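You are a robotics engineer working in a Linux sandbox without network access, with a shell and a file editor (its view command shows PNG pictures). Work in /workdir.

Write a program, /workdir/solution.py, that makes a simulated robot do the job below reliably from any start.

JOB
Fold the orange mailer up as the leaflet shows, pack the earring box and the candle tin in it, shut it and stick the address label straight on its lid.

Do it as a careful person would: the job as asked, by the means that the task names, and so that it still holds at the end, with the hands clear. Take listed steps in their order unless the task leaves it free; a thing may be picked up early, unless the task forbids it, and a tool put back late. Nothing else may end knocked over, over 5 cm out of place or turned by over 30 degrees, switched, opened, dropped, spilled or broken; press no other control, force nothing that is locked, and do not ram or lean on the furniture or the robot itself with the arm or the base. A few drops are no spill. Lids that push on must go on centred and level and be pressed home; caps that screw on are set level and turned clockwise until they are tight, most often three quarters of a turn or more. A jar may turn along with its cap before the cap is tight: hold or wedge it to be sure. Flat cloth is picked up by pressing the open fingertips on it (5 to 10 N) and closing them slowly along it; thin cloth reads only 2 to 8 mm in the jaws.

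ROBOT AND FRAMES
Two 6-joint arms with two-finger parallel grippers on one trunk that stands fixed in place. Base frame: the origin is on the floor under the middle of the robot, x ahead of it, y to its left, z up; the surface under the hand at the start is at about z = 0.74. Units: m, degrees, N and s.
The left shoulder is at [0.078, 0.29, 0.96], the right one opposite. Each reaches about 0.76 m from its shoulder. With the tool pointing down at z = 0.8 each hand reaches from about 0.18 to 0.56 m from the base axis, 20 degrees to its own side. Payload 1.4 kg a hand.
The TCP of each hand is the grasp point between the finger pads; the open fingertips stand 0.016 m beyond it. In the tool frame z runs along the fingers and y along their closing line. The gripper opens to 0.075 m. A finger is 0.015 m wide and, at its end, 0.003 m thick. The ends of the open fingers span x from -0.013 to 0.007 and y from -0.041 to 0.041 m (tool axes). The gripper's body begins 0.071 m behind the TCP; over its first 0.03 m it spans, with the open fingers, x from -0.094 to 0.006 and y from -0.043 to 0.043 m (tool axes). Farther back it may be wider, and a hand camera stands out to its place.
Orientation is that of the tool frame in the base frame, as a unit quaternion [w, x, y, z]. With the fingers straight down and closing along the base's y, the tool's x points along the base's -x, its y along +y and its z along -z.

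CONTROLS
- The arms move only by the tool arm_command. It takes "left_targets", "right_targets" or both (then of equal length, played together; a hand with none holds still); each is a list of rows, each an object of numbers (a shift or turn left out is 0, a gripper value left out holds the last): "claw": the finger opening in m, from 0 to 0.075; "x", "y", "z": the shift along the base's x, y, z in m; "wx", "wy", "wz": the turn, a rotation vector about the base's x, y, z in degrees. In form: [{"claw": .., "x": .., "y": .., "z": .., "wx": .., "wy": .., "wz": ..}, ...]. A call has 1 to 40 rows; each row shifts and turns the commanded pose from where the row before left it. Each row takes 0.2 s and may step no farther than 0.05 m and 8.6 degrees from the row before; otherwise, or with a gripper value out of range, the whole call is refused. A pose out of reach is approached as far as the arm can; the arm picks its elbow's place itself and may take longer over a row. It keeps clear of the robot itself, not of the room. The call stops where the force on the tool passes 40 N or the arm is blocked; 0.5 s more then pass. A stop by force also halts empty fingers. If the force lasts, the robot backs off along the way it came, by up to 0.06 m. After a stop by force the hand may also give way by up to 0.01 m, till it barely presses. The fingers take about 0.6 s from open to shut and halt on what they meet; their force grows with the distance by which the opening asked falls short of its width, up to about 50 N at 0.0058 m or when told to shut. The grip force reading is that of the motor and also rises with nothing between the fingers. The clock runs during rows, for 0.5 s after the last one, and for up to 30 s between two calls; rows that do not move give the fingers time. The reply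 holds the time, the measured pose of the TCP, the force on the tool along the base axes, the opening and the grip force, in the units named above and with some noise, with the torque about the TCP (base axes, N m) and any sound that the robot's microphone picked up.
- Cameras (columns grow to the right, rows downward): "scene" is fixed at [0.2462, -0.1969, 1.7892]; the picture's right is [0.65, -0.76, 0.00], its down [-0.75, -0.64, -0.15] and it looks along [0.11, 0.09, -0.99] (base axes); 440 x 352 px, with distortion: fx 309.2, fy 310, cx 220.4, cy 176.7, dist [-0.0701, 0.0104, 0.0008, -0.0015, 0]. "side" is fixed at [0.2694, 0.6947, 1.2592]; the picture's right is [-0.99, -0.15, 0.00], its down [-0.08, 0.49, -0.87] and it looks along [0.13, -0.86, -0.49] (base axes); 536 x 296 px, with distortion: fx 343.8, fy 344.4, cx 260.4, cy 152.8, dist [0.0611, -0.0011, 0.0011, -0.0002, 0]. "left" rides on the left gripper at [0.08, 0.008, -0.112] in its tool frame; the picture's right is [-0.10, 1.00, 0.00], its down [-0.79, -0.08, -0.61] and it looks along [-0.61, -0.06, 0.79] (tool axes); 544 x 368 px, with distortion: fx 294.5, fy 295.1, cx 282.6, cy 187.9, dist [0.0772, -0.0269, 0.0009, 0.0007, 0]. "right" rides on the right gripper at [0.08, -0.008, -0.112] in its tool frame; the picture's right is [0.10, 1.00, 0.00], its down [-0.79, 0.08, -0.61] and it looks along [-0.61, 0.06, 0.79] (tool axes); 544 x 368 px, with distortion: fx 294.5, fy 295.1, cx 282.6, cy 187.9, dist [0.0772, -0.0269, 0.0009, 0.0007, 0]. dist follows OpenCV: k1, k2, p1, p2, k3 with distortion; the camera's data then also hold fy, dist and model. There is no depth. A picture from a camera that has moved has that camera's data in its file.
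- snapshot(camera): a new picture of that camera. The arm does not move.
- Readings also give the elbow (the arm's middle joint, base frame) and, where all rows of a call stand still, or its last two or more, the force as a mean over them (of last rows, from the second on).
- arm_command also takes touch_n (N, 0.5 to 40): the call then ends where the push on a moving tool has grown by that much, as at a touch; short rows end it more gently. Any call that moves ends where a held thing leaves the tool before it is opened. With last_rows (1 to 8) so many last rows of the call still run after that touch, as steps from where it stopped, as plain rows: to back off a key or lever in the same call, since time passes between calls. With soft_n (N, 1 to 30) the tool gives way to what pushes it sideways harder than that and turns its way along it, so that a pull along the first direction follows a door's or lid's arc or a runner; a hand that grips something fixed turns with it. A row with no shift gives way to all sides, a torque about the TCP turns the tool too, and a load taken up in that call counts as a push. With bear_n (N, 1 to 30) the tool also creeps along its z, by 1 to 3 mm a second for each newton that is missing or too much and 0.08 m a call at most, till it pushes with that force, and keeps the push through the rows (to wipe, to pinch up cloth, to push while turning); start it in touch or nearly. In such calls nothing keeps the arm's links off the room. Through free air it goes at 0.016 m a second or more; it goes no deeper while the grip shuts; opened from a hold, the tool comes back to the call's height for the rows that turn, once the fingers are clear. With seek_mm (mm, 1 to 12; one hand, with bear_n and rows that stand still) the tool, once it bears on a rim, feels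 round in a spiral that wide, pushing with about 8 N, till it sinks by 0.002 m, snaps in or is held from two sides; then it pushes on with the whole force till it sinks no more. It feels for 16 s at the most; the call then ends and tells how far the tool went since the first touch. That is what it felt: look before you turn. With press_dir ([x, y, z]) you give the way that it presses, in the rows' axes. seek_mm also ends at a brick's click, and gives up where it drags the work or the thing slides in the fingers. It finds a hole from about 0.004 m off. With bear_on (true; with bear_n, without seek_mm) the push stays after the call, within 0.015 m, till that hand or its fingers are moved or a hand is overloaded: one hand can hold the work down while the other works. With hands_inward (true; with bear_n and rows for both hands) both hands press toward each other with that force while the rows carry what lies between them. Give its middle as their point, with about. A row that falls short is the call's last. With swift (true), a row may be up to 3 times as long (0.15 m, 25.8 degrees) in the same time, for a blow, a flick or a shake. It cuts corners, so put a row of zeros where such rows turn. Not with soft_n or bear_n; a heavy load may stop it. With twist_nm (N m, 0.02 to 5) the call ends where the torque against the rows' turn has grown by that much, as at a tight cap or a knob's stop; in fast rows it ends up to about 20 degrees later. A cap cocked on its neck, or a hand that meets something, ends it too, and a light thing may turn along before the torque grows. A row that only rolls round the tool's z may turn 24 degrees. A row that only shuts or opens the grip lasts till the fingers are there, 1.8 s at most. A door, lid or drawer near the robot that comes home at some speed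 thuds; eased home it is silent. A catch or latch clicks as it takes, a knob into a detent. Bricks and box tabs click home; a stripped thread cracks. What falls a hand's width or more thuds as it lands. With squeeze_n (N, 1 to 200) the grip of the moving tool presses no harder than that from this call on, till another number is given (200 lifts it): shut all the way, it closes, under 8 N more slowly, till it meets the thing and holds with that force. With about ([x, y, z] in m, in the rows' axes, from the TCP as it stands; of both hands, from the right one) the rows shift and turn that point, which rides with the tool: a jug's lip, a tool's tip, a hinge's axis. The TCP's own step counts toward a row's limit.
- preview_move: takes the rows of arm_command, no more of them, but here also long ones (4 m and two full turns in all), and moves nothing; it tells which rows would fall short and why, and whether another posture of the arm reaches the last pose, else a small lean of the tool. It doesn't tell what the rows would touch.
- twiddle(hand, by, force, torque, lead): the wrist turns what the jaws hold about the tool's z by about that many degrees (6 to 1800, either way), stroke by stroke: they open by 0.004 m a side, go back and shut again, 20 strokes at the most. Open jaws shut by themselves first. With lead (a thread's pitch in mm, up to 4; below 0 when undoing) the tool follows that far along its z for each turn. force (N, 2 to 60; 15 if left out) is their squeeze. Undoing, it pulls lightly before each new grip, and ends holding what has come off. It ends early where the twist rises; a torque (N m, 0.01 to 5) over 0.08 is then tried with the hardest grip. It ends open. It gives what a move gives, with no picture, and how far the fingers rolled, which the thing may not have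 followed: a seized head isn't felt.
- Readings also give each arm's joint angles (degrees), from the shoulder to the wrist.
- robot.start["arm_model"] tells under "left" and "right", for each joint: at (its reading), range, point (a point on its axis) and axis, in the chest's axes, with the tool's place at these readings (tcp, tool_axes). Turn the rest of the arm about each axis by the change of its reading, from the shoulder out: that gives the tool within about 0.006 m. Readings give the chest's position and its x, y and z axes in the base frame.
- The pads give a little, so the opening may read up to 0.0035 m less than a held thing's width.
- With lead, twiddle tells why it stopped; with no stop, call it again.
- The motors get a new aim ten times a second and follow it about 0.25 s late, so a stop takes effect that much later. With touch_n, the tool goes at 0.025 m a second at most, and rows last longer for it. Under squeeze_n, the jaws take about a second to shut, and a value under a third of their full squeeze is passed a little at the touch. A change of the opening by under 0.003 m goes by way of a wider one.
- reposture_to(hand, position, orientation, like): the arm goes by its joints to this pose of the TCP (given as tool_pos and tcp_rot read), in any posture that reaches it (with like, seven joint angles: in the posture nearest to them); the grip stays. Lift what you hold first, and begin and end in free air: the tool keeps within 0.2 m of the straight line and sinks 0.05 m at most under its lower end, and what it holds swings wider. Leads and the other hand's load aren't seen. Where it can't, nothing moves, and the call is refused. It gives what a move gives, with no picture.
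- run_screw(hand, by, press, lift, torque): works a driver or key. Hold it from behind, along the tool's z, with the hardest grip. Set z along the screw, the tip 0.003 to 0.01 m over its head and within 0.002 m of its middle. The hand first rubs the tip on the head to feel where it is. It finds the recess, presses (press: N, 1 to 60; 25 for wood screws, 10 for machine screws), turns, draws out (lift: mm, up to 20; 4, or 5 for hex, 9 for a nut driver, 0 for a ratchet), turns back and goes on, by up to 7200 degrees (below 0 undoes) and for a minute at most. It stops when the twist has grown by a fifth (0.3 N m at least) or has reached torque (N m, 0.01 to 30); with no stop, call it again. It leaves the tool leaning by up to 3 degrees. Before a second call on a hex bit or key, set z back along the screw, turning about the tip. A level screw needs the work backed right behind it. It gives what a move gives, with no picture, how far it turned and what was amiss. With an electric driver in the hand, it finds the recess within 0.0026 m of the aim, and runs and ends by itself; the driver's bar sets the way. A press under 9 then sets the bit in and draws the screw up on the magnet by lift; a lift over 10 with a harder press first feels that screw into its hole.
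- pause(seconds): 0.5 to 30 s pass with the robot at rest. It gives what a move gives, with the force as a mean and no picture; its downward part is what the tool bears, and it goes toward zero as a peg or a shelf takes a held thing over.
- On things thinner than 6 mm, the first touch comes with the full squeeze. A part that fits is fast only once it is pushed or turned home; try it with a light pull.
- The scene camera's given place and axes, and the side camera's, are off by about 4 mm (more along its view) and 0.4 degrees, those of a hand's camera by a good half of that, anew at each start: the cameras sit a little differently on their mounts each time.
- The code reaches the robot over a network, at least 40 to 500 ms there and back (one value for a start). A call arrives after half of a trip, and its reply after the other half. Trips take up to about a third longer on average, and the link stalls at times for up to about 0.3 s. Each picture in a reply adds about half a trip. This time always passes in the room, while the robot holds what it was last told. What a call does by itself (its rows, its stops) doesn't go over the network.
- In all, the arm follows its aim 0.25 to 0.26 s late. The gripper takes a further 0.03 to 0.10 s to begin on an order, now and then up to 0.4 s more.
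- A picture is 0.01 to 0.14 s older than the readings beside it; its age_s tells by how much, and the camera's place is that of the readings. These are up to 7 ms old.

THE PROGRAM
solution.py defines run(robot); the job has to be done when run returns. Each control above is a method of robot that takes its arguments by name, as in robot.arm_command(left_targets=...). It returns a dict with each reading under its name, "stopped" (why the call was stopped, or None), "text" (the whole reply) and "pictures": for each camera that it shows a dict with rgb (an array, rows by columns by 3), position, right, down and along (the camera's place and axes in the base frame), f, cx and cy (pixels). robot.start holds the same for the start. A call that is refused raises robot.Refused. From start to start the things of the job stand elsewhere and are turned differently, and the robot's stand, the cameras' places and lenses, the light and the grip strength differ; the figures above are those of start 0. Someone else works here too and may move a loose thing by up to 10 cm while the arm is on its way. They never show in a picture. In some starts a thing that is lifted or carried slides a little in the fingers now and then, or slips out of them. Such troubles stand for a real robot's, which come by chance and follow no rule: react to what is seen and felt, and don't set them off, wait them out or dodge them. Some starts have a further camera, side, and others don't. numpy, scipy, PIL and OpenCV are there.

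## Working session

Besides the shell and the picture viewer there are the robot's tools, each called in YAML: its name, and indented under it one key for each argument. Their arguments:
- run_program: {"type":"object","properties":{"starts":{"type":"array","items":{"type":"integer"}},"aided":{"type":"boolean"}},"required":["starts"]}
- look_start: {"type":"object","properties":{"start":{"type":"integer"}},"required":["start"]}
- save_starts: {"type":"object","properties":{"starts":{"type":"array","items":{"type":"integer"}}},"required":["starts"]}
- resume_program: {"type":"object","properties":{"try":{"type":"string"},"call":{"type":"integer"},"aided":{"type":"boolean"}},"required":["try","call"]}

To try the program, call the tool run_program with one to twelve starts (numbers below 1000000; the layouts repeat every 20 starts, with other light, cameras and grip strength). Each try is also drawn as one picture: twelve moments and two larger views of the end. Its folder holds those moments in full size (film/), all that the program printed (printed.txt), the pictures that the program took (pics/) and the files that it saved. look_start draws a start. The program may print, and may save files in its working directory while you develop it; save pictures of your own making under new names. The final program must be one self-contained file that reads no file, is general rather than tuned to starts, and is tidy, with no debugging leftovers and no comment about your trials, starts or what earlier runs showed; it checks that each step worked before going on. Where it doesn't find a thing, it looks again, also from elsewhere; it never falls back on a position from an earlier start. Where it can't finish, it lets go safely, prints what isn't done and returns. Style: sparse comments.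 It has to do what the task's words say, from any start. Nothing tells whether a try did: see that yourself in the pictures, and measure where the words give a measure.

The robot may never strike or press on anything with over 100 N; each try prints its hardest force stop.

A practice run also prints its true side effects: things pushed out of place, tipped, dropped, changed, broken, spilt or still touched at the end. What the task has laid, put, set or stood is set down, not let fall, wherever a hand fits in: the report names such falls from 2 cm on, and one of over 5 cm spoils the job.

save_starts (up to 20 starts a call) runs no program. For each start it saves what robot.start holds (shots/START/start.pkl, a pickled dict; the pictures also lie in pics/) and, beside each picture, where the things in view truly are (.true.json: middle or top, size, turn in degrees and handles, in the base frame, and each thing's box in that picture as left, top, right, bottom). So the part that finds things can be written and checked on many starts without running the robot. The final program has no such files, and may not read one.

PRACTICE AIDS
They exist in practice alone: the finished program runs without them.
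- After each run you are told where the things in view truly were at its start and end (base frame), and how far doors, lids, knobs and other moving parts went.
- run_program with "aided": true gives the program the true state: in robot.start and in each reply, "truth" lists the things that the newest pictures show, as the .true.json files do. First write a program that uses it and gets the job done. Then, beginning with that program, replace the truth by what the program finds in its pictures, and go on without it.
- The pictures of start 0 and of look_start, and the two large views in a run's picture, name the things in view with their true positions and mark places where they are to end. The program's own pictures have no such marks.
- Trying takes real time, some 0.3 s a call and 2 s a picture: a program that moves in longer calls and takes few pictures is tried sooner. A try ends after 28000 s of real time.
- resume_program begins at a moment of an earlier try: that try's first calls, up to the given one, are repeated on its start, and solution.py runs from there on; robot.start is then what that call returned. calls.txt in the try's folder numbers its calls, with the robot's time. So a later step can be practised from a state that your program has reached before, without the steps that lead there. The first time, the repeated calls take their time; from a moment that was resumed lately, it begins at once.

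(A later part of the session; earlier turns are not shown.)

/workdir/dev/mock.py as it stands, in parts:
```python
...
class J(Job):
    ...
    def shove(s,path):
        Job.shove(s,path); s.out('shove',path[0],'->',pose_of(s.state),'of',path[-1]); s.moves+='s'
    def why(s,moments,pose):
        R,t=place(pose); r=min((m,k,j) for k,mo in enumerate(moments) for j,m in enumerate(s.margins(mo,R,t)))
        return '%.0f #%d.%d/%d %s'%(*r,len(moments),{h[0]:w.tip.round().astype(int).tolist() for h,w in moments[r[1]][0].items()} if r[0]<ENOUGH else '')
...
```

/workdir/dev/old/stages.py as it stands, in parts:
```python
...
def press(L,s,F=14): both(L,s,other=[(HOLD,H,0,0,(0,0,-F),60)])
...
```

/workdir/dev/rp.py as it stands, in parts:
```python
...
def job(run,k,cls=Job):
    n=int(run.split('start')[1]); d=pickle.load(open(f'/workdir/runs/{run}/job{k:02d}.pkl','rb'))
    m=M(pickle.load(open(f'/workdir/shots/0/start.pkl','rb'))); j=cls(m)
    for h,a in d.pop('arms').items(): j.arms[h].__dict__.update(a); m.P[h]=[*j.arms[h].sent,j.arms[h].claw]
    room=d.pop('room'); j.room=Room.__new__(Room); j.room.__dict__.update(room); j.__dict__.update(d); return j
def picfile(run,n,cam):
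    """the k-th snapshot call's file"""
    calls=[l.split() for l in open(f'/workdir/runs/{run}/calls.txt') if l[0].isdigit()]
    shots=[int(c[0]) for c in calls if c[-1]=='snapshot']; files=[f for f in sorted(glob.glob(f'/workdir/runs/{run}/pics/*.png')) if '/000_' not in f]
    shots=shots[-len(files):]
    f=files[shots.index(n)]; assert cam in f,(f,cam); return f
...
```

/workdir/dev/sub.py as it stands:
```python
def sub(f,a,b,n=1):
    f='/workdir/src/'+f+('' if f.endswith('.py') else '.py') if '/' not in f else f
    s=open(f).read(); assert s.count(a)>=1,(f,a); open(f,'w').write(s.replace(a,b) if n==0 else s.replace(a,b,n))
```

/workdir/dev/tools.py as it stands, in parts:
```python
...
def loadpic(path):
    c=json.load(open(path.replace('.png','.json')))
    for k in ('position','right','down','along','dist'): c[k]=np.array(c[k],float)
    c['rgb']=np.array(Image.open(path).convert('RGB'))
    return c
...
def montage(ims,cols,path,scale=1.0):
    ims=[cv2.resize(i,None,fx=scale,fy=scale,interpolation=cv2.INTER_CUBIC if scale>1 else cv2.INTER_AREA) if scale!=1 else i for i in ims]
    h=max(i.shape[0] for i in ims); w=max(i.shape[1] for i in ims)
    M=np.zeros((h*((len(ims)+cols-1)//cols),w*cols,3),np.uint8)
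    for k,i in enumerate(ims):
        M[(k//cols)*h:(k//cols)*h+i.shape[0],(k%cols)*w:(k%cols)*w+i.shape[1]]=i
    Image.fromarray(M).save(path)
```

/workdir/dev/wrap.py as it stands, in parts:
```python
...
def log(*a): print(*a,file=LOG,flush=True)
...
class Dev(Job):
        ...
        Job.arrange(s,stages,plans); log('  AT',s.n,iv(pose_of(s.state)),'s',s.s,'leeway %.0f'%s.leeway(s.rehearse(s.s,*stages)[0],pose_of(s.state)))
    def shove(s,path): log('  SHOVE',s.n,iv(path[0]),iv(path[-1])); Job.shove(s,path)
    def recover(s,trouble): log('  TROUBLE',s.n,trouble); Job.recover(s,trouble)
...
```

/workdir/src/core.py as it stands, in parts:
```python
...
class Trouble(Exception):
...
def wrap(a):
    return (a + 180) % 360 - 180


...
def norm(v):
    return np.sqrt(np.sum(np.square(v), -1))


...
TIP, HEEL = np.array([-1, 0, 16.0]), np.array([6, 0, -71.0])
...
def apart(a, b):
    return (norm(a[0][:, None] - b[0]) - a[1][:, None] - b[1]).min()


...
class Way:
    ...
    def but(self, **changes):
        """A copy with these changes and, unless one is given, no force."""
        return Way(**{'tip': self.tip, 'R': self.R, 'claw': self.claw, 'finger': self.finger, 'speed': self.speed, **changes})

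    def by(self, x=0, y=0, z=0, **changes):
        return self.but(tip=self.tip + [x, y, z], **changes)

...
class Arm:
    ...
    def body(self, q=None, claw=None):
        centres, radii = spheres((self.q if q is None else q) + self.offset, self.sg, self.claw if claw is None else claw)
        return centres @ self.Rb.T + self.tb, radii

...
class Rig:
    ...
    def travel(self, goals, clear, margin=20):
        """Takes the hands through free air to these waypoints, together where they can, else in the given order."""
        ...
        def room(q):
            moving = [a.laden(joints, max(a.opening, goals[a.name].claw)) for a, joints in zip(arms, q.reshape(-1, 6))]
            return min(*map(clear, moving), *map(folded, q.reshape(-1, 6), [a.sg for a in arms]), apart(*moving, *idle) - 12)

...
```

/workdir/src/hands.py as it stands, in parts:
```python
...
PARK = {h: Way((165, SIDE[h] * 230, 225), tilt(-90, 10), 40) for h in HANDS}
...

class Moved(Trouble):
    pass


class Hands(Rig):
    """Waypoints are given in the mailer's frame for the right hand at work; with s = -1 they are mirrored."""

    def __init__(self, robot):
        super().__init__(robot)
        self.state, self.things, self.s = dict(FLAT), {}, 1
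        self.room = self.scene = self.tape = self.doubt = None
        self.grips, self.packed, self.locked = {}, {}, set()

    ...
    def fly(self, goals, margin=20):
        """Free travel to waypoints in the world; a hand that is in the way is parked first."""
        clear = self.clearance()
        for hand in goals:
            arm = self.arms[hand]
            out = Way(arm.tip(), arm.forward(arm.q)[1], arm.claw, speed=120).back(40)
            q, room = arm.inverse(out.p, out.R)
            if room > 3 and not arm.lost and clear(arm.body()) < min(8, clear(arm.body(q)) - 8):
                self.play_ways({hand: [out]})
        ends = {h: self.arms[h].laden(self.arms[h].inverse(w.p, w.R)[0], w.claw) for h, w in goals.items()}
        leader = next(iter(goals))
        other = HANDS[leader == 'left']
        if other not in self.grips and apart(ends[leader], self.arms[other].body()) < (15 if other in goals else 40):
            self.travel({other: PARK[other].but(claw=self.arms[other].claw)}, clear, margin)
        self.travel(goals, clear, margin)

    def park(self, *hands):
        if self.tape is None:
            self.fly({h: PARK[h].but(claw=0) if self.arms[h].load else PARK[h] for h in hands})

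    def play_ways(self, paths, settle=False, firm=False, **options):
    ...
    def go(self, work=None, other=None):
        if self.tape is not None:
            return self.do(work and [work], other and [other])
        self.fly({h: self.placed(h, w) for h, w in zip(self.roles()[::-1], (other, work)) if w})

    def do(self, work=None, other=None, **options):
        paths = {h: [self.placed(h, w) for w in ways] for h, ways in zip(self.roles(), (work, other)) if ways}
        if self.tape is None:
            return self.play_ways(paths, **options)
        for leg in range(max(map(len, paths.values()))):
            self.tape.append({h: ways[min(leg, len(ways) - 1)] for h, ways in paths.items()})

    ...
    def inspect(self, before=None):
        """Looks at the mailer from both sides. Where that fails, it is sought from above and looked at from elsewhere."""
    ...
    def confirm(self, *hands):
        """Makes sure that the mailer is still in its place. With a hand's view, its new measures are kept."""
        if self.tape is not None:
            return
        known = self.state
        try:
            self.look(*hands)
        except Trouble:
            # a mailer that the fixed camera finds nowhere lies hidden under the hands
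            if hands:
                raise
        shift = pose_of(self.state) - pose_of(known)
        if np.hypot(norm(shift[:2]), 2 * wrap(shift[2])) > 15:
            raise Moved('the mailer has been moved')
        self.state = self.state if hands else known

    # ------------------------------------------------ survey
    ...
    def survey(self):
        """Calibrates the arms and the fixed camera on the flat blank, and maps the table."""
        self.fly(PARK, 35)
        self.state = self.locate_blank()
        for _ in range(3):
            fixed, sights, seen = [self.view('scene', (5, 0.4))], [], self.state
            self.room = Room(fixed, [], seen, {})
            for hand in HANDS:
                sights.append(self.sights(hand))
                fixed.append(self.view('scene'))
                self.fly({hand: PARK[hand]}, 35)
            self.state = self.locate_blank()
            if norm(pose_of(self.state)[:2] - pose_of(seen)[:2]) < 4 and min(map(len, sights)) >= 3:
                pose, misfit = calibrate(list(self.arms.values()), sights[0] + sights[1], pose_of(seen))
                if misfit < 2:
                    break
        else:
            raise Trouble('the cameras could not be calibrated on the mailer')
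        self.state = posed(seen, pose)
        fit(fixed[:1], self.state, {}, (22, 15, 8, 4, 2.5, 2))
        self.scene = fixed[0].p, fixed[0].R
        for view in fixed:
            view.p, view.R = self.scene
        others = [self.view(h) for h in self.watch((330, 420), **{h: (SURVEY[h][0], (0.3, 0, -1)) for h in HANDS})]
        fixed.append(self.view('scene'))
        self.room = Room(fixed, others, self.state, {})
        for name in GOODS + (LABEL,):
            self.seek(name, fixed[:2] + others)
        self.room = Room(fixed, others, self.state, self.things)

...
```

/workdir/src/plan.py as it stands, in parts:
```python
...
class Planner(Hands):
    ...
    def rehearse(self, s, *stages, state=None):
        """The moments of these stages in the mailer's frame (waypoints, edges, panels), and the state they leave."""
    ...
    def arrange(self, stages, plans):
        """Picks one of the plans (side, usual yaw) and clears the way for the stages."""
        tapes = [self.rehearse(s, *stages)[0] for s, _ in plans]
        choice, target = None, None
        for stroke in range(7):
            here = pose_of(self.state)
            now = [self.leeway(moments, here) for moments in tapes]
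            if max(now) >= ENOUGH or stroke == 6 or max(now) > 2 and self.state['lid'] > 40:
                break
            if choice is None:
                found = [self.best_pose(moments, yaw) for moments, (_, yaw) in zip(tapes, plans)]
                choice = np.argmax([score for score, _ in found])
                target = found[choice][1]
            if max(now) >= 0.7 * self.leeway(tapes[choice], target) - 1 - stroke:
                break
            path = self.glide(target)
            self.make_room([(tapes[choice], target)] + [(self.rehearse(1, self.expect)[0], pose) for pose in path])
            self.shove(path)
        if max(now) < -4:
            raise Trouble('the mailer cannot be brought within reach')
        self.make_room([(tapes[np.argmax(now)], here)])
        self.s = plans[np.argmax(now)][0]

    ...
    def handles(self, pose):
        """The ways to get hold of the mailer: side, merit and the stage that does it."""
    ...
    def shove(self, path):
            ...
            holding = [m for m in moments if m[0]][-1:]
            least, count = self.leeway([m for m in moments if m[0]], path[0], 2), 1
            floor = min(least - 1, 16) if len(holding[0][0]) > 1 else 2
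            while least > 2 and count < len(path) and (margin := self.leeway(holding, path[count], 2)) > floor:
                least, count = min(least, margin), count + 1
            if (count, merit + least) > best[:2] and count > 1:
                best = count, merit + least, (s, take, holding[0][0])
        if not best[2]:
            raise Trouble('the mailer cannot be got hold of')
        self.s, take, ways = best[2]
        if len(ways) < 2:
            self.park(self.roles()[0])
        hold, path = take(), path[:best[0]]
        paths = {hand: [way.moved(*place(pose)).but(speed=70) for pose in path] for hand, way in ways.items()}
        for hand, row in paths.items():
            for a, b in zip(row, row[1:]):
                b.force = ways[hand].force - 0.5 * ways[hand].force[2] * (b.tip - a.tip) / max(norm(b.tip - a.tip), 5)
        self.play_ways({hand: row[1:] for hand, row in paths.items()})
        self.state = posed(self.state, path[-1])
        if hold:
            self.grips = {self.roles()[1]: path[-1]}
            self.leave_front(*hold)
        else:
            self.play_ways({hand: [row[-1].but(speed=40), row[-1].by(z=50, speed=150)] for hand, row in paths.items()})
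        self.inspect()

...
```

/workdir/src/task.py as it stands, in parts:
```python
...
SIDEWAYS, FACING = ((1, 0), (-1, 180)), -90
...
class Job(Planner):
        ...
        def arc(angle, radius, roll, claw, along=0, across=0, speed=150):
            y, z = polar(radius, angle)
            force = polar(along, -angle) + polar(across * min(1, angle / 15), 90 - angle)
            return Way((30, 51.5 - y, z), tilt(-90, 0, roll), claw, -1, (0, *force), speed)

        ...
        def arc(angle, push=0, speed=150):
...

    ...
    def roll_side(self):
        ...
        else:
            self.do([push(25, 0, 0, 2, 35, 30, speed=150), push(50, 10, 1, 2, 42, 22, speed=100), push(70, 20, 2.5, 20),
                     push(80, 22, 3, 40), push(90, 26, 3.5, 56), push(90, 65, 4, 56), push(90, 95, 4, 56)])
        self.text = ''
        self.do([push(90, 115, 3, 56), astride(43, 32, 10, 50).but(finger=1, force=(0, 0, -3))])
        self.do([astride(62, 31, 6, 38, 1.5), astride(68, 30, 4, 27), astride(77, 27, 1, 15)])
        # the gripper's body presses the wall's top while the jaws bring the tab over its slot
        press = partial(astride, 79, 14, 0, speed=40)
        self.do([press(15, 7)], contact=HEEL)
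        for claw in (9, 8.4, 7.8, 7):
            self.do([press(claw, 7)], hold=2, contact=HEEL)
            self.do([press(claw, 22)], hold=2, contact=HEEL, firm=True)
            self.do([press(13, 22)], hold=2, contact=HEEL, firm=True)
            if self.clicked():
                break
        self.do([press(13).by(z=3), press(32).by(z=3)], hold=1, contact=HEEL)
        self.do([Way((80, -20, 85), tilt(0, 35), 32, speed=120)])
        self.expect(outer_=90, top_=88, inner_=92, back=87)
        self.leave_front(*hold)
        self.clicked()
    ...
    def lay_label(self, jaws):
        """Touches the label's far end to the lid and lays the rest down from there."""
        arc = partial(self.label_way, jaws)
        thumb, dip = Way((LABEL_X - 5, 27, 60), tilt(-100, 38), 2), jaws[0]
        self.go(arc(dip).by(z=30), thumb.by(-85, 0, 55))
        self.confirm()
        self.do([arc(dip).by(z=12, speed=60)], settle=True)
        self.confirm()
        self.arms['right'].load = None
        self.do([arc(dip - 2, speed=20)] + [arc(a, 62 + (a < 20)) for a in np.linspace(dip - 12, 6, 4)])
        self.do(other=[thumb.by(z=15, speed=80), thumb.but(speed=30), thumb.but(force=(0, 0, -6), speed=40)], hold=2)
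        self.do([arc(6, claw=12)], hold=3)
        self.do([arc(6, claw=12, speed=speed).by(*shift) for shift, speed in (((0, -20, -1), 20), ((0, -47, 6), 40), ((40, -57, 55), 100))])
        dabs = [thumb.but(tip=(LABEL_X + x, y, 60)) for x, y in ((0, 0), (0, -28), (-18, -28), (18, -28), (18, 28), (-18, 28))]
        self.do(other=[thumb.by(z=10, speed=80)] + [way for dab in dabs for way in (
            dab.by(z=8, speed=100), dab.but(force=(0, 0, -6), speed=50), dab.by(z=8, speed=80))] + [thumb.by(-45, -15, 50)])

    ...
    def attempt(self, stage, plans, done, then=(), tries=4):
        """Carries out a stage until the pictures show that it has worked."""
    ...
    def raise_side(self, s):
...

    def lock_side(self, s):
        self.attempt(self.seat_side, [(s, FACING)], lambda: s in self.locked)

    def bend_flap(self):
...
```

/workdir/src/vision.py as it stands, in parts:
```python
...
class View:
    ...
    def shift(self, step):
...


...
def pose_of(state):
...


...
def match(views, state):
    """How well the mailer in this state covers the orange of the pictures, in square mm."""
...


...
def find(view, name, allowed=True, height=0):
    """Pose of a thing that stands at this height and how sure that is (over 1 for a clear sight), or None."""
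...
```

```bash
cd /workdir; cat dev/lg.sh; echo 42; sh dev/lg.sh 079_start42 9 10 | cut -c1-170 | head -12; sh dev/lg.sh 079_start42 6 7 | cut -c1-170 | tail -20; echo 45; sh dev/lg.sh 079_start45 15 16 | cut -c1-190 | head -12; echo 28; sh dev/lg.sh 079_start28 17 18 | cut -c1-190 | head -40;  echo 29; sh dev/lg.sh 079_start29 17 18 | cut -c1-190 | head -40
```

```text
# sh dev/lg.sh RUNDIR FROM TO : compact log of chores FROM..TO-1
awk "/^== $2 /{p=1} /^== $3 /{p=0} p" runs/$1/log.txt | sed 's/o+90 t+90 i+90 f+9. b+..//; s/o-90 t-90 i-90 f-9. b-..//; s/ | cpu.*//; s/ [fbo][+-]\(89\|90\)//g' | cut -c1-170
42
== 9 locking the left side wall call 334 t 580 cpu 37
  AT 334 (380 73 -91) s -1 leeway 30
  LOOK 337 (380 70 -91)  F88 B87 L7  o-91 t-52 i-42 f-92 | true (-7 1 0) F89 B88 L6 t+94 t-70 i-106
    340 l(-78 -8 70) e(1 3 2) F(-0 -0 1) o2.7 | (-4 1 0) 
    341 l(-78 -8 60) e(-2 -2 -1) F(-1 -2 23) o2.3 | (-4 1 0) i-105
    342 l(-84 -18 100) e(2 2 6) F(-0 -1 -2) o3.0 | (-4 1 0) 
  LOOK 348 l r (380 74 -91)  F88 B87 L7  o-91 t-90 i-90 f-93 | true (-3 1 0) t+94 i+86 t-70 i-106
  AT 348 (380 74 -91) s -1 leeway 30
  LOOK 351 (380 70 -91)  F88 B87 L7  o-91 t-90 i-90 f-93 | true (-7 1 0) F89 B88 L6 t+94 t-70 i-106
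    354 l(-78 -8 70) e(-1 -2 -1) F(-1 -0 0) o1.6 | (-3 1 0) 
    355 l(-78 -8 60) e(-2 -5 -2)r(-1 1 -0) F(-1 -3 24) o1.8 | (-3 2 0) F88
    356 l(-84 -18 100) e(-0 3 5) F(-0 1 -1) o1.7 | (-3 2 0) 
    242 r(77 37 27) e(1 -1 -1) F(2 -1 -0) o15.2 | (-3 2 0) t+74 i+98
    243 r(79 37 14) e(-1 0 6) F(4 -5 13) o15.4 | (-3 2 0) 
    244 r(79 37 14) e(1 1 6) F(6 -4 15) o10.1 | (-3 3 0) t+69 i+109
    245 r(79 37 14) e(2 -0 3) F(4 -4 26) o10.0 | (-3 3 0) 
    246 r(79 37 14) e(2 1 4)r(1 -1 -0) F(3 -5 25) o13.3 | (-3 3 0) 
    247 r(79 37 14) e(2 3 6)r(1 -1 -0) F(5 -6 13) o10.4 | (-3 3 0) 
    248 r(79 37 14) e(3 1 4)r(1 -1 -0) F(5 -4 27) o10.4 | (-3 3 0) 
    249 r(79 37 14) e(3 2 5)r(2 -1 -1) F(3 -6 25) o13.7 | (-3 3 0) 
    250 r(79 37 14) e(2 3 7)r(2 -1 -1) F(4 -5 12) o10.4 | (-3 3 0) 
    251 r(79 37 14) e(4 2 5)r(2 -1 -1) F(4 -5 26) o10.2 | (-3 3 0) 
    252 r(79 37 14) e(3 2 5)r(2 -1 -1) F(2 -4 24) o13.4 | (-3 3 0) t+71
    253 r(79 37 14) e(3 3 7)r(2 -1 -1) F(5 -5 11) o8.9 | (-3 3 0) t+73 i+107
    254 r(79 37 14) e(4 3 5)r(2 -2 -1) F(2 -4 24) o8.9 | (-4 3 0) 
  ! 255 None heard: click
    255 r(79 37 14) e(3 3 4)r(2 -1 -1) F(1 -3 23) o13.1 | (-4 3 0) t+83 i+97
    256 r(79 37 17) e(0 2 3) F(-1 -0 -1) o31.8 | (-3 3 0) 
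    257 r(80 -20 85) e(1 -1 -2) F(1 0 -3) o32.2 | (-3 3 0) 
    258 l(-42 -57 19) e(0 -2 1) F(0 2 -1) o38.0 | (-3 3 0) 
    259 l(-53 -60 85) e(-0 -2 0) F(1 1 -1) o38.0 | (-3 3 0) F85
  LOOK 264 l r (418 42 -91)  F84 B82 L7 t+88 i+92 f+92 b+86 f-92 b-92 | true (-2 1 0) F85 L6 t+84 i+96 f-93 b-91
45
== 15 shutting the lid call 485 t 856 cpu 45
  SHOVE 485 (403 18 -90) (420 20 -70)
  LOOK 488 (419 16 -87)  F89 B91 T68  w+107  w-98 | true (-6 -19 -3) F90 B85 L-1 T70 t+94 t-94 i-86 w-99
  TROUBLE 488 the mailer has been moved
  LOOK 493 l r (403 18 -90)  F89 B85 T69  w+105  w-102 | true (-3 -4 -0) L-1 T70 t+94 i+86 w+103 t-94 w-99
  SHOVE 493 (403 18 -90) (420 20 -70)
  LOOK 496 (419 16 -87)  F89 B91 T69  w+105  w-101 | true (-6 -20 -3) F90 B85 L-1 T70 t+94 t-94 i-86 w-99
  TROUBLE 496 the mailer has been moved
  LOOK 501 l r (403 18 -90)  F89 B85 T69  w+105  w-103 | true (-3 -4 -0) L-1 T70 t+94 i+86 w+103 t-94 w-99
  SHOVE 501 (403 18 -90) (420 20 -70)
  LOOK 504 (418 16 -87)  F89 B91 T68  w+105  w-102 | true (-6 -19 -3) F90 B85 L-1 T70 t+94 t-94 i-86 w-99
  TROUBLE 504 the mailer has been moved
28
== 17 the address label call 559 t 1006 cpu 58
  AT 559 (403 19 -60) s 1 leeway 24
  SEEK 566 address label (499 -364 -108) (500 -362 75 -108 0)
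    570 r(340 -144 79) e(0 -2 -2) F(-1 -1 0) o22.0 | (1 0 -0) 
    573 r(359 -129 79) e(1 0 1) F(-1 -2 1) o22.0 | (1 0 -0) 
    574 r(360 -127 84) e(-2 -3 -3) F(-1 -2 -0) o13.3 | (1 0 -0) 
    575 r(361 -127 85) e(1 1 2) F(-1 0 0) o0.8 | (1 0 -0) 
    576 r(325 -160 139) e(0 1 3) F(-0 -1 -2) o0.7 | (1 0 -0) 
  LOOK 582 l (403 19 -60)  F89 B92 L91 T88  w+90  w-90 | true (1 1 0) F89 B91 L91 T88 t+95 w+103 t-92 i-87 w-92
  LOOK 586 (405 21 -60)  F89 B93 L91 T88  w+90  w-90 | true (2 -3 -0) F89 L91 T88 t+95 w+103 t-92 i-87 w-92
    589 r(12 -2 119) e(0 -0 -1) F(0 0 1) o0.7 | (1 1 0) 
  LOOK 590 (405 21 -60)  F86 B94 L91 T88  w+90  w-90 | true (2 -2 -0) F89 L91 T88 t+95 w+103 t-92 i-87 w-92
    591 r(12 -23 67) e(-1 1 1) F(1 -0 2) o0.7 | (1 1 0) 
    592 l(7 27 60) e(2 2 4) F(-2 -0 10) o2.2 | (5 2 0) 
    593 r(12 -23 67) e(0 1 0) F(1 1 1) o11.6 | (5 2 0) 
    594 r(52 -80 122) e(-1 1 3) F(-1 2 -2) o11.6 | (5 2 0) 
    596 l(-38 12 110) e(1 -1 0) F(3 1 1) o2.2 | (4 2 0) 
  LOOK 602 l r (406 17 -60)  F89 B92 L91 T88  w+90  w-90 | true (1 -0 -0) F89 L91 t+95 w+103 t-92 i-87 w-92
  LOOK 610 l (405 17 -60)  F89 B92 L91 T88  w+90  w-90 | true (1 -0 0) F89 B91 L91 T88 t+95 w+103 t-92 i-87 w-92
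  TROUBLE 611 the label is not seen on the lid
GAVE UP the address label
29
== 17 the address label call 612 t 1147 cpu 57
  AT 612 (447 21 -80) s 1 leeway 26
  SEEK 619 address label (632 -395 57) (633 -391 75 -123 0)
  TROUBLE 619 the right hand cannot reach [ 689. -432.  110.]
  LOOK 624 l r (446 20 -80)  F89 B92 L89 T87  w+90  w-90 | true (-5 -1 1) t+93 i+86 w+102 t-93 i-86 w-92
  AT 624 (446 20 -80) s 1 leeway 26
  SEEK 631 address label (632 -395 57) (633 -391 75 -123 0)
  TROUBLE 631 the right hand cannot reach [ 688. -431.  110.]
  LOOK 636 l r (447 20 -80)  F89 B92 L90 T87  w+90  w-90 | true (-5 -2 1) t+93 i+86 w+102 t-93 i-86 w-92
  AT 636 (447 20 -80) s 1 leeway 26
  SEEK 639 address label (633 -396 -123) (633 -391 75 -123 0)
    643 r(408 71 79) e(0 0 1) F(-0 -3 -0) o22.1 | (-5 -2 1) 
    646 r(425 88 78) e(0 -0 -1) F(-1 -3 1) o22.1 | (-5 -2 1) 
    647 r(426 89 83) e(-1 -2 -4) F(-1 -1 -1) o13.6 | (-5 -2 1) 
    648 r(426 90 84) e(2 -0 3) F(-1 0 -0) o1.0 | (-5 -2 1) 
    649 r(393 55 138) e(1 -1 -1) F(1 3 -2) o1.0 | (-5 -2 1) 
  LOOK 656 (448 18 -80)  F91 B93 L87 T87  w+90  w-90 | true (-7 -3 1) F89 L91 T89 t+93 w+102 t-93 i-86 w-92
    659 r(12 -2 119) e(-2 1 2) F(3 -1 -0) o1.0 | (-5 -2 1) 
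  LOOK 660 (448 18 -80)  F91 B93 L87 T87  w+90  w-90 | true (-7 -3 1) F89 L91 T89 t+93 w+102 t-93 i-86 w-92
    661 r(12 -23 67) e(-1 3 4) F(-0 1 2) o1.0 | (-5 -2 1) 
    662 l(7 27 60) e(-0 -1 4) F(-2 0 11) o2.2 | (-5 -2 1) T89
    663 r(12 -23 67) e(0 2 3) F(1 1 -0) o12.6 | (-5 -2 1) 
    664 r(52 -80 122) e(-3 2 4) F(-2 0 0) o12.6 | (-5 -2 1) 
    666 l(-38 12 110) e(2 -0 -0) F(3 3 -0) o2.3 | (-8 -4 1) 
  LOOK 672 l r (444 23 -79)  F88 B92 L91 T85  w+90  w-90 | true (-4 -2 0) L91 t+93 w+102 t-93 i-86 w-92
```

```bash
cd /workdir; grep -n "  ! 5[789]\|  ! 60" runs/079_start28/log.txt; sed -n '577,612p' runs/079_start28/calls.txt | awk '{printf "%s:%s:%s ",$1,$2,substr($4,1,4)}'; cat > /tmp/a.py <<'EOF'
import sys; sys.path.insert(0,'/workdir/dev')
from rp import *
r='079_start28'
ims=[]
for n,c in ((581,'scene'),(582,'left'),(586,'scene'),(590,'scene'),(600,'scene'),(602,'right')):
    im=tools.loadpic(picfile(r,n,c))['rgb']
    if c=='scene': im=im[60:330,110:440]
    ims.append(cv2.resize(im,(528,400),interpolation=cv2.INTER_CUBIC))
tools.montage(ims,3,'/workdir/v/a.png')
EOF
python /tmp/a.py
```

```text
577:1029.5:snap 578:1032.4:arm_ 579:1036.8:arm_ 580:1037.9:paus 581:1038.0:snap 582:1038.1:snap 583:1038.3:snap 584:1042.5:arm_ 585:1046.5:arm_ 586:1046.6:snap 587:1047.7:arm_ 588:1049.1:arm_ 589:1050.5:arm_ 590:1050.8:snap 591:1053.8:arm_ 592:1057.6:arm_ 593:1059.2:arm_ 594:1062.6:arm_ 595:1071.3:arm_ 596:1076.5:arm_ 597:1080.6:arm_ 598:1082.8:arm_ 599:1083.9:paus 600:1084.0:snap 601:1084.1:snap 602:1084.2:snap 603:1084.5:snap 604:1084.6:snap 605:1087.7:arm_ 606:1092.1:arm_ 607:1095.0:arm_ 608:1096.1:paus 609:1096.2:snap 610:1096.3:snap 611:1096.5:snap 
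```

View /workdir/v/a.png

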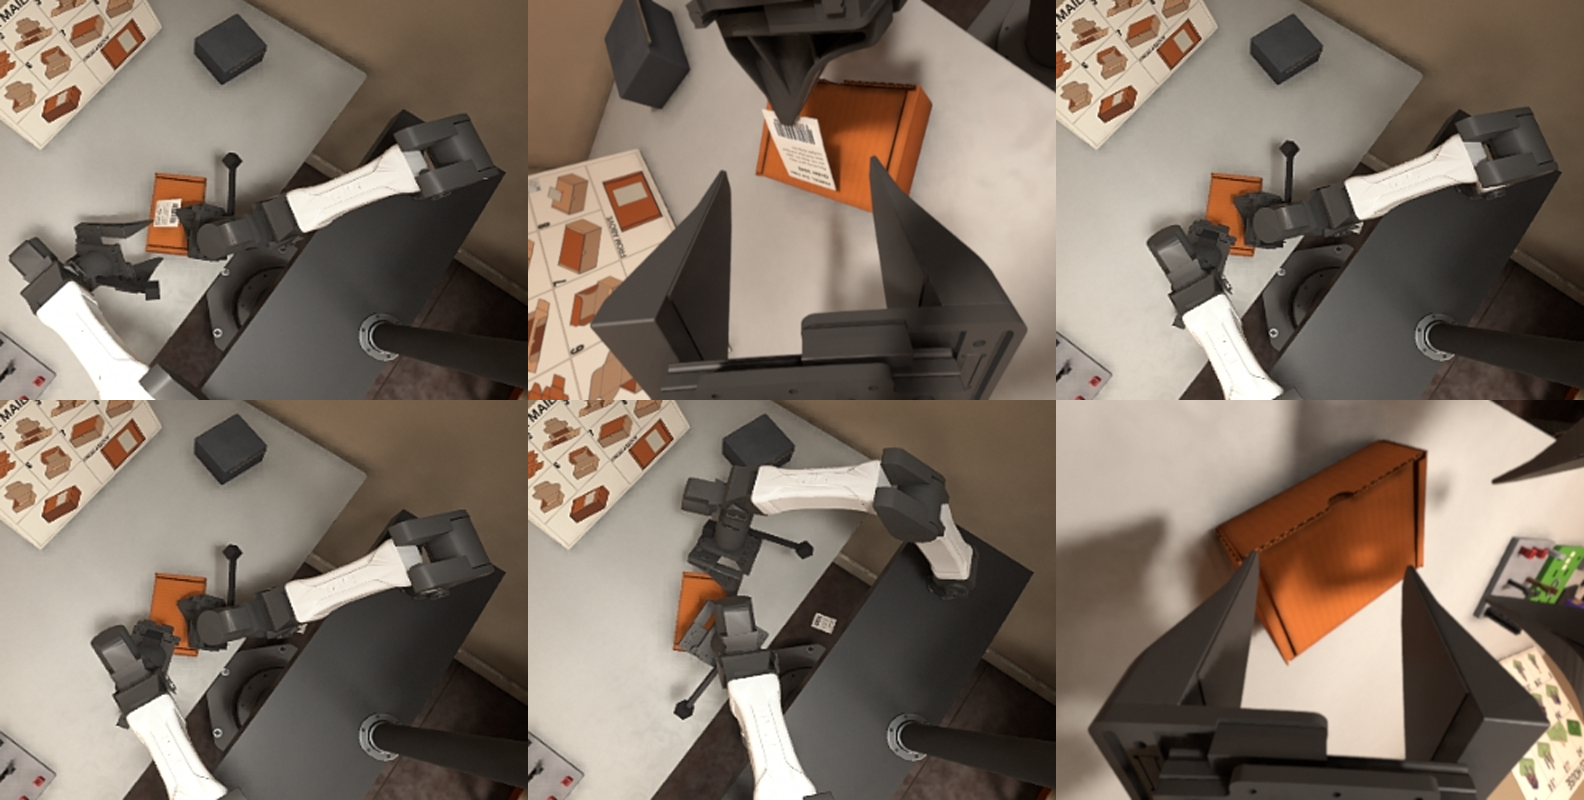

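```bash
cd /workdir; for d in runs/079_* runs/074_*; do python - $d <<'EOF'
import sys,re
d=sys.argv[1]; out={}
top={'r':0,'l':0}; inn={'r':0,'l':0}
for l in open(d+'/log.txt'):
    for h,s in (('r',r'\+'),('l','-')):
        if 'LOOK' in l: continue
        m=re.search(r' t'+s+r'(\d+)',l); top[h]=m[1] if m else top[h]
        m=re.search(r' i'+s+r'(\d+)',l); inn[h]=m[1] if m else inn[h]
    if 'click' in l: out.setdefault(last,[]).append('CLICK')
    m=re.match(r' +\d+ ([lr])\(-?79 37 14\) e\((\S+) (\S+) (\S+)\).*?F\((\S+) (\S+) (\S+)\) o([\d.]+)',l)
    if m: last=m[1]; out.setdefault(last,[]).append('%s/%s:%s,%s'%(m[8],m[7],top[last],inn[last]))
for h,v in out.items(): print(d[5:].replace('start',''),h,*v)
EOF
done
```

```text
079_27 r 14.9/12:72,100 12.4/17:70,106 12.3/27:70,106 13.9/29:70,106 9.9/17:70,110 9.3/26:79,101 CLICK 13.6/23:87,92
079_27 l 17.4/15:78,90 CLICK 9.5/9:82,99 9.5/23:91,90 12.6/22:91,90
079_28 r 15.3/13:72,100 10.0/16:70,109 10.0/28:70,109 13.2/27:70,109 8.9/14:70,109 8.9/28:72,109 CLICK 12.9/26:80,99
079_28 l 15.1/15:70,106 10.9/17:70,108 10.9/28:70,108 13.1/28:70,108 9.5/20:70,109 CLICK 9.1/26:80,100 13.3/24:92,87
079_29 r 15.4/14:72,101 12.4/19:70,105 12.1/29:70,105 14.0/29:70,105 10.5/18:70,108 10.2/27:70,108 12.9/27:70,108 8.7/15:71,108 8.7/24:74,106 CLICK 13.2/23:81,98
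079_29 l 16.1/13:74,97 9.8/13:70,109 9.8/28:70,109 13.3/28:71,108 10.4/16:70,109 10.3/27:70,109 13.5/27:71,108 9.7/19:69,109 9.2/26:79,101 CLICK 13.3/24:92,88
079_42 r 15.4/13:74,98 10.1/15:69,109 10.0/26:69,109 13.3/25:69,109 10.4/13:69,109 10.4/27:69,109 13.7/25:69,109 10.4/12:69,109 10.2/26:69,109 13.4/24:71,109 8.9/11:73,107 8.9/24:73,107 CLICK 13.1/23:83,97
079_42 l 15.2/19:73,99 11.5/22:69,107 11.4/31:69,107 13.2/28:69,107 11.6/20:69,107 11.5/33:69,107 12.9/30:69,107 11.2/22:69,107 11.5/29:69,107 13.5/28:71,107 11.1/21:69,107 10.1/29:69,108 13.5/28:71,106
079_44 r 15.3/12:71,102 10.2/13:69,110 9.5/27:69,110 12.9/27:71,108 9.9/18:71,108 9.9/27:71,108 13.1/27:71,108 8.7/16:73,108 8.7/28:73,106 CLICK 12.9/27:85,94
079_44 l 15.5/12:71,103 CLICK 9.6/6:91,89 9.5/15:91,89 12.7/15:91,89
079_45 r 15.8/13:70,104 9.0/17:70,110 10.1/28:70,108 13.1/27:71,107 10.0/18:70,109 9.5/28:70,109 12.8/27:70,109 9.5/17:70,109 9.5/28:70,109 13.1/28:70,109 8.8/14:74,107 8.8/26:74,107 CLICK 13.0/26:84,95
079_45 l 15.0/13:72,101 CLICK 9.6/12:85,96 9.7/28:91,90 13.2/28:93,86
079_54 r 15.2/13:72,99 12.3/19:70,106 12.2/28:70,106 14.2/29:70,106 10.2/17:70,108 10.1/27:70,108 13.4/26:71,108 9.3/15:71,108 9.2/26:72,108 CLICK 13.1/23:80,99 CLICK
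079_54 l 15.3/14:90,89 9.5/11:90,89 9.7/28:90,89 12.9/27:92,87
074_20 r 16.2/12:74,98 10.2/16:70,108 10.2/25:70,108 13.6/25:71,107 9.8/15:69,109 9.6/26:69,109 12.8/27:69,109 8.7/14:71,109 8.7/26:71,109 CLICK 12.7/24:80,99
074_20 l 15.1/12:73,101 11.5/17:69,107 11.4/25:69,107 13.7/24:71,105 11.0/16:69,108 10.7/26:69,108 13.0/25:69,108 9.2/10:73,108 CLICK 9.3/22:83,97 13.5/22:91,88
074_21 r 15.1/15:70,103 9.3/12:74,106 CLICK 9.4/26:82,98 13.6/26:87,92
074_21 l 15.8/14:71,104 10.1/16:69,109 10.1/28:69,109 12.9/26:71,108 9.8/18:69,109 CLICK 8.9/25:80,100 12.8/24:92,87
074_22 r 15.3/14:71,103 10.2/18:69,109 10.0/29:69,109 13.2/27:69,109 9.3/15:71,109 9.3/26:73,107 CLICK 13.1/26:81,98
074_22 l 15.4/16:73,101 12.5/24:70,104 12.0/32:70,104 14.3/30:70,104 10.1/22:70,109 10.1/29:70,109 13.4/29:70,107 10.1/22:70,109 8.8/28:76,104 CLICK 13.0/24:92,87
074_24 r 15.3/15:71,102 10.3/17:69,109 10.3/28:69,109 13.1/29:69,108 8.8/16:75,106 8.8/28:75,106 CLICK 12.9/28:86,94
074_24 l 15.2/12:73,101 10.4/16:69,109 CLICK 10.2/26:93,88 13.2/26:93,86
074_26 r 14.7/14:71,102 12.7/17:71,105 12.9/28:71,105 14.0/27:71,105 12.3/17:71,105 11.1/28:71,107 12.7/26:71,107 10.8/16:69,107 10.6/26:69,107 13.7/25:71,107 9.1/15:71,110 9.0/27:72,108 13.1/26:80,100 CLICK
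074_26 l 16.9/16:76,92 CLICK 9.9/10:88,92 9.8/21:91,90 12.4/20:91,88
074_34 r 15.4/12:73,100 9.8/15:69,109 9.8/28:69,109 13.3/27:71,108 9.6/18:69,109 8.8/26:72,108 CLICK 13.1/25:80,99
074_34 l 15.2/15:71,101 11.7/20:69,107 10.6/29:69,107 13.1/26:69,107 10.2/20:69,109 10.1/29:69,109 13.1/27:71,109 9.2/14:72,109 9.3/27:77,104 CLICK 12.9/24:94,85
```

```bash
cd /workdir; cat src/card.py | sed -n 1,59p; sed -n '/^def find(/,/^def hug/p' src/vision.py
```

```text
from core import *

# ---------------------------------------------------------------- the mailer (x right, y toward the lid)

CARD = 3.0


def symmetric(half):
    return half + [(-x, y) for x, y in half[::-1]]


def _panels():
    """name: (parent, a point of its crease, the crease's axis, outline in the flat blank)"""
    ear = [(79.8, 55), (124.5, 55), (127, 57.5), (127, 91), (103, 105), (79.8, 107)]
    panels = {
        'base': (None, (0, 0), (0, 0), symmetric([(83.2, -51.5), (83.2, 51.5)])),
        'front': ('base', (0, -51.5), (-1, 0),
                  symmetric([(2, -98.7), (7.5, -101.5), (11, -109.5), (79.8, -109.5), (79.8, -51.5)])),
        'back': ('base', (0, 51.5), (1, 0), symmetric([(79.8, 51.5), (79.8, 109.3)])),
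        'lid': ('back', (0, 109.3), (1, 0), symmetric([(72, 109.3), (72, 209)])),
        'flap': ('lid', (0, 209), (1, 0), symmetric([(67, 209), (67, 243), (65.5, 250), (61, 256.5), (54, 260), (48, 261)])),
    }
    for s, end in ((1, '+'), (-1, '-')):
        for name, parent, x, outline in (
                ('outer', 'base', 83.2, [(83.2, -53), (141.2, -53), (141.2, 53), (83.2, 53)]),
                ('top', 'outer' + end, 141.2, [(141.2, -48.7), (148, -48.7), (148, 48.7), (141.2, 48.7)]),
                ('inner', 'top' + end, 148, [(148, -48.5), (204.5, -46), (204.5, -11), (207, -9), (207, 9), (204.5, 11),
                                             (204.5, 46), (148, 48.5)]),
                ('front ear', 'front', 79.8, [(x, -y) for x, y in ear[::-1]]),
                ('back ear', 'back', 79.8, ear),
                ('wing', 'lid', 72, [(72, 111), (80, 112.5), (88, 116), (97, 122.5), (105, 131), (113, 142), (121, 154),
                                     (121, 185), (72, 201.5)])):
            panels[name + end] = parent, (s * x, 0), (0, -s), [(s * x, y) for x, y in outline[::s]]
    return {n: (p, np.r_[o, CARD / 2], np.r_[a, 0.0], np.c_[np.array(v), np.full(len(v), CARD / 2)])
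            for n, (p, o, a, v) in panels.items()}


PANELS = _panels()
NAMES = list(PANELS)


def fold(angles, R=EYE, t=np.zeros(3)):
    """Each panel's rotation and shift from the flat blank, for these crease angles and this pose of the base."""
    frames = {'base': (R, t)}
    for name, (parent, origin, axis, _) in PANELS.items():
        if parent:
            Rp, tp = frames[parent]
            Rc = Rp @ turn(axis * angles[name]) if angles.get(name) else Rp
            frames[name] = Rc, tp + (Rp - Rc) @ origin
    return frames


def panel_boxes(frames):
    """Bounding boxes (axes, centre, half size) of the panels."""
    boxes = []
    for name, (R, t) in frames.items():
        low, high = PANELS[name][3].min(0), PANELS[name][3].max(0)
        boxes.append((R, R @ (low + high) / 2 + t, (high - low + [0, 0, CARD]) / 2))
    return boxes
def find(view, name, allowed=True, height=0):
    """Pose of a thing that stands at this height and how sure that is (over 1 for a clear sight), or None."""
    r, g, b = cv2.GaussianBlur(view.rgb, (0, 0), 0.6).transpose(2, 0, 1)
    z = LABEL_HEIGHT if name == LABEL else height + GOODS_HEIGHT
    allowed = allowed & (cv2.erode(view.at(view.open, view.project(GRID + [0, 0, z]), 0), disc(4)) > 0.5)
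    white = np.percentile(r[view.open > 0], 85)
    if name == BOX:
        cue = cv2.morphologyEx(np.clip((b - g) / (r + g + b + 20) / 0.1, 0, 1.5), cv2.MORPH_CLOSE, disc(1))
        pose, score = scan(view, cue * view.open, z - 3, lambda p: 2.0 * within(p, 56, 40) - within(p, 80, 64), 52,
                           range(0, 180, 15), allowed)
        pose, drop = hug(view, cue, block(56, 40, height, z), pose)
        sure = min(score / 0.7, drop / 0.55)
    elif name == TIN:
        mean = lambda cue, low, high: cv2.filter2D(view.at(cue, view.project(GRID + [0, 0, z]), np.median(cue)), -1,
                                                   ring(low, high))
        red = (r - b) / white
        # a bright orange picture on a dark disc with a paler rim
        score = np.min([(mean(red, 0, 10) - mean(red, 17, 22)) / 0.16, (mean(view.light, 0, 10) - mean(view.light, 17, 21)) / 0.3,
                        (mean(view.light, 27, 33) - mean(view.light, 17, 21)) / 0.3], 0) * allowed
        pose = GRID[np.unravel_index(score.argmax(), score.shape)]
        pose, drop = hug(view, -view.light / 0.35, np.c_[polar(22.3, np.arange(0, 360, 20)).T, np.full(18, z)], pose)
        sure = min(score.max(), drop / 0.3)
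    else:
        cue = np.tanh((view.light - np.log(0.62 * white + 12)) / 0.25) * view.open
        pose, score = scan(view, cue, z, lambda p: 1.0 * within(p - [0, 10, 0], 54, 54) - (
            within(p - [0, 30, 0], 88, 84) & ~within(p, 62, 82)), 90, range(-180, 180, 8), allowed)
        pose, drop = hug(view, view.light / 0.5, block(56, 76, z), pose)
        sure = min(score / 1.3, drop / 0.5)
    return (pose, sure) if sure > 0.6 else None


def bare_table(view, card):
    """The cells of the grid that the picture shows, and those of them that are bare table or under the card."""
    uv = view.project(GRID)
    tone = cv2.GaussianBlur(np.log(view.rgb + 20), (0, 0), 0.7)
    slope = np.hypot(*[cv2.Sobel(tone, -1, dx, 1 - dx) / 8 for dx in (0, 1)]).max(2)
    light, tint = view.at(view.rgb.sum(2), uv, 0), view.at(view.orange, uv, 1)
    seen = cv2.erode(view.at(view.open, uv, 0), disc(2)) > 0.9
    plain = seen & (view.at(slope, uv, 1) < 0.045)
    middle = plain & ~card & within(GRID - [470, 0, 0], 240, 800)
    if middle.sum() < 300:
        return card, card
    bright, glare = np.percentile(light[middle], 75), view.at(view.rgb[..., 0], uv, 0) > 247
    middle &= light > 0.7 * bright
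    usual = np.median(tint[middle & ~glare if (middle & ~glare).sum() > 200 else middle])
    plain &= (light > 0.33 * bright) & ((np.abs(tint - usual) < 0.055) | glare & (tint < usual))
    _, parts, sizes, _ = cv2.connectedComponentsWithStats((~plain).astype(np.uint8))
    return seen, plain | (sizes[parts, cv2.CC_STAT_AREA] < 25) | card


class Room:
    """What stands still: the table's front and right edges, low things on it, and boards that lean back."""

    def __init__(self, fixed, others, state, things):
        x, y = GRID[:, 0, 0], GRID[0, :, 1]
        local = lambda pose: (GRID - place(pose)[1]) @ rz(pose[2])
        card = cv2.dilate((owner(local(pose_of(state))) >= 0).astype(np.uint8), disc(5)) > 0
        seen, bare = np.zeros((2, *card.shape), bool)
        for views in (fixed, others):
            unknown = ~seen
            for view in views:
                shown, free = bare_table(view, card)
                seen, bare = seen | shown, bare | free & unknown
        bare[x < 170] = False
        for name in set(GOODS) & set(things):
            bare |= norm(local(things[name])) < 48
        parts = cv2.connectedComponents(cv2.morphologyEx(bare.astype(np.uint8), cv2.MORPH_OPEN, disc(4)), connectivity=4)[1]
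        self.bare = cv2.dilate((parts == np.bincount(parts[parts > 0]).argmax()).astype(np.uint8), disc(1)) > 0
        self.front = self.edge(self.bare[:, np.abs(y) < 420], x, 420)
        self.right = self.edge(self.bare[x < 800].T, y, things[LABEL][1] - 80 if LABEL in things else -350)
        taken = seen & ~self.bare & (GRID[..., 0] > self.front + 30) & (GRID[..., 1] > self.right + 30)
        taken &= (GRID[..., 0] < 840) & (GRID[..., 1] < 640)
        low, tall = np.zeros((2, *card.shape), np.uint8)
        if LABEL in things:
            printer = local(things[LABEL]) - PRINTER[0]
            taken &= ~within(printer, *(PRINTER[1] + 90))
            low[within(printer, *PRINTER[1])] = 1
        for outline in cv2.findContours(taken.astype(np.uint8), cv2.RETR_EXTERNAL, cv2.CHAIN_APPROX_SIMPLE)[0]:
            hull = cv2.convexHull(outline)
            if cv2.contourArea(hull) * CELL ** 2 > 2500:
                kind = tall if x[outline[:, 0, 1].max()] > 830 else low
                cv2.drawContours(kind, [hull if np.ptp(hull[:, 0], axis=0).max() * CELL < 520 else outline], 0, 1, -1)
        tall = cv2.dilate(tall, np.ones((1, 25), np.uint8))
        tall[x > 830] = 1
        away = lambda mask: np.minimum(cv2.distanceTransform(mask, cv2.DIST_L2, 5) * CELL, 999)
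        self.low, self.tall = away(1 - low), away(1 - tall) - away(tall)

    @staticmethod
    def edge(bare, places, latest):
        """Where most columns first show table."""
        starts = places[bare.argmax(0)[bare.any(0)]]
        starts = np.r_[starts[starts < latest], latest]
        return np.median(starts[np.abs(starts - max(starts, key=lambda v: (np.abs(starts - v) < 7).sum())) < 7])

    def gaps(self, centres, radii=0):
        """The distance of each sphere from the things on the table and from the wall beside it."""
        i, j = np.clip(((centres[:, :2] - GRID[0, 0, :2]) / CELL + 0.5).astype(int), 0, np.array(GRID.shape[:2]) - 1).T
        z = centres[:, 2]
        return np.minimum(np.minimum(np.hypot(self.low[i, j], np.maximum(z - 80, 0)), (self.tall[i, j] + 0.45 * z) / 1.1),
                          centres[:, 1] - self.right + 10) - radii
```

```bash
cd /workdir; cat > /tmp/e.py <<'EOF'
import sys; sys.path.insert(0,'dev')
from sub import sub
sub('vision',"""90, range(-180, 180, 8), allowed)""","""90, FACING_ROBOT, allowed)""")
sub('vision',"""def find(view, name""","""def find(view, name""")
sub('task',"""        self.do([press(15, 7)], contact=HEEL)
        for claw in (9, 8.4, 7.8, 7):
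            self.do([press(claw, 7)], hold=2, contact=HEEL)
""","""        self.do([press(15, 4)], contact=HEEL)
        for claw, force in ((9, 3), (8.4, 1), (7.8, 0), (7, -2), (6.3, -3), (5.5, -4)):
            self.do([press(claw, force)], hold=2, contact=HEEL)
""")
sub('task',"""        self.attempt(self.seat_side, [(s, FACING)], lambda: s in self.locked)
""","""        for _ in range(3):
            self.attempt(self.seat_side, [(s, FACING)], lambda: True)
            if s in self.locked:
                return
            self.raise_side(s)
        raise Trouble('the side wall has not clicked home')
""")
sub('task',"""        self.go(arc(dip).by(z=30), thumb.by(-85, 0, 55))
""","""        self.go(arc(dip).by(z=30))
        self.go(arc(dip).by(z=30), thumb.by(-85, 0, 55))
""")
sub('hands',"""        if other not in self.grips and apart(ends[leader], self.arms[other].body()) < (15 if other in goals else 40):
            self.travel({other: PARK[other].but(claw=self.arms[other].claw)}, clear, margin)
""","""        busy = other in self.grips or self.arms[other].load
        if not busy and apart(ends[leader], self.arms[other].body()) < (15 if other in goals else 40):
            self.travel({other: PARK[other].but(claw=self.arms[other].claw)}, clear, margin)
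""")
sub('hands',"""            self.fly({h: PARK[h].but(claw=0) if self.arms[h].load else PARK[h] for h in hands})
""","""            self.fly({h: PARK[h].by(x=40, z=50, claw=0) if self.arms[h].load else PARK[h] for h in hands})
""")
sub('hands',"""        shift = pose_of(self.state) - pose_of(known)
        if np.hypot(norm(shift[:2]), 2 * wrap(shift[2])) > 15:
            raise Moved('the mailer has been moved')
        self.state = self.state if hands else known
""","""        moved = offset(self.state, known) > 15
        # an alarm that a closer look has proved false is not raised again
        if moved and not (self.alarm and offset(self.alarm, known) < 7):
            self.alarm = known
            raise Moved('the mailer has been moved')
        self.state = self.state if hands and not moved else known
""")
sub('hands',"""class Moved(Trouble):
    pass
""","""class Moved(Trouble):
    pass


def offset(a, b):
    \"\"\"How far apart two states place the mailer.\"\"\"
    return np.hypot(np.hypot(a['x'] - b['x'], a['y'] - b['y']), 2 * wrap(a['yaw'] - b['yaw']))
""")
sub('hands',"self.room = self.scene = self.tape = self.doubt = None","self.room = self.scene = self.tape = self.doubt = self.alarm = None")
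sub('plan',"""            self.shove(path)
        if max(now) < -4:""","""            if not self.shove(path):
                break
        if max(now) < -4:""")
sub('plan',"""        \"\"\"Moves the mailer as far along the path as one hold allows.\"\"\"""","""        \"\"\"Moves the mailer as far along the path as one hold allows. Returns whether there was a hold.\"\"\"""")
sub('plan',"""            raise Trouble('the mailer cannot be got hold of')
""","""            return False
""")
sub('plan',"""for hand, row in paths.items()})
        self.inspect()
""","""for hand, row in paths.items()})
        self.inspect()
        return True
""")
EOF
python /tmp/e.py; grep -n "^LABEL_HEIGHT\|^GOODS\|^PRINTER\|LABEL_HEIGHT =" src/vision.py; sed -i 's/s.out(.shove.,path\[0\],.->.,pose_of(s.state),.of.,path\[-1\]); s.moves+=.s./&; return r/; s/        Job.shove(s,path); s.out/        r=Job.shove(s,path); s.out/' dev/mock.py; sed -i 's/iv(path\[-1\])); Job.shove(s,path)/iv(path[-1])); return Job.shove(s,path)/' dev/wrap.py; grep -n "def shove" -A1 dev/mock.py dev/wrap.py
```

```text
279:GOODS = (BOX, TIN)
280:GOODS_HEIGHT, LABEL_HEIGHT = 17, 75
281:PRINTER = np.array([0, 45, 0]), np.array([120, 140])
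dev/mock.py:49:    def shove(s,path):
dev/mock.py-50-        r=Job.shove(s,path); s.out('shove',path[0],'->',pose_of(s.state),'of',path[-1]); s.moves+='s'; return r
--
dev/wrap.py:57:    def shove(s,path): log('  SHOVE',s.n,iv(path[0]),iv(path[-1])); return Job.shove(s,path)
dev/wrap.py-58-    def recover(s,trouble): log('  TROUBLE',s.n,trouble); Job.recover(s,trouble)
```

```bash
cd /workdir; sed -i 's/^PRINTER = np.array/FACING_ROBOT = range(-170, -9, 8)\n&/' src/vision.py; cat > /tmp/a.py <<'EOF'
import sys; sys.path.insert(0,'/workdir/dev')
from rp import *
import mock
j=job('079_start56',3)
for s in (1,-1):
    m=j.rehearse(s,j.fold_front)[0]; print(s,mock.J.why(j,m,pose_of(j.state)))
print(j.room.front,j.room.right,j.things)
p=pose_of(j.state)
for s,merit,take in j.handles(p):
    m=[x for x in j.rehearse(s,take)[0] if x[0]]; print([w.tip for w in take.args],mock.J.why(j,m,p))
EOF
python /tmp/a.py
```

```text
1 12 #4.0/13 {}
-1 -194 #12.0/13 {'l': [-32, -84, 91]}
186.0 -477.0 {'earring box': array([433.8, 335. ,  40.5]), 'address label': array([ 302.5, -234.5, -128.6]), 'candle tin': array([510., 438.,  17.])}
[array([  0., 235.,   3.]), array([ 85., 165.,   3.])] -2 #3.15/4 {'r': [0, 235, 3], 'l': [85, 165, 3]}
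[array([  0., 235.,   3.]), array([-85., 165.,   3.])] -51 #3.15/4 {'r': [0, 235, 3], 'l': [-85, 165, 3]}
[array([ 85., 165.,   3.]), array([  0., 235.,   3.])] -1 #3.16/4 {'r': [85, 165, 3], 'l': [0, 235, 3]}
[array([ 85., 165.,   3.]), array([-85., 165.,   3.])] -41 #0.10/4 {'r': [85, 165, 53], 'l': [-85, 165, 53]}
[array([-85., 165.,   3.]), array([  0., 235.,   3.])] 24 #3.15/4 
[array([-85., 165.,   3.]), array([ 85., 165.,   3.])] 29 #3.6/4 
```

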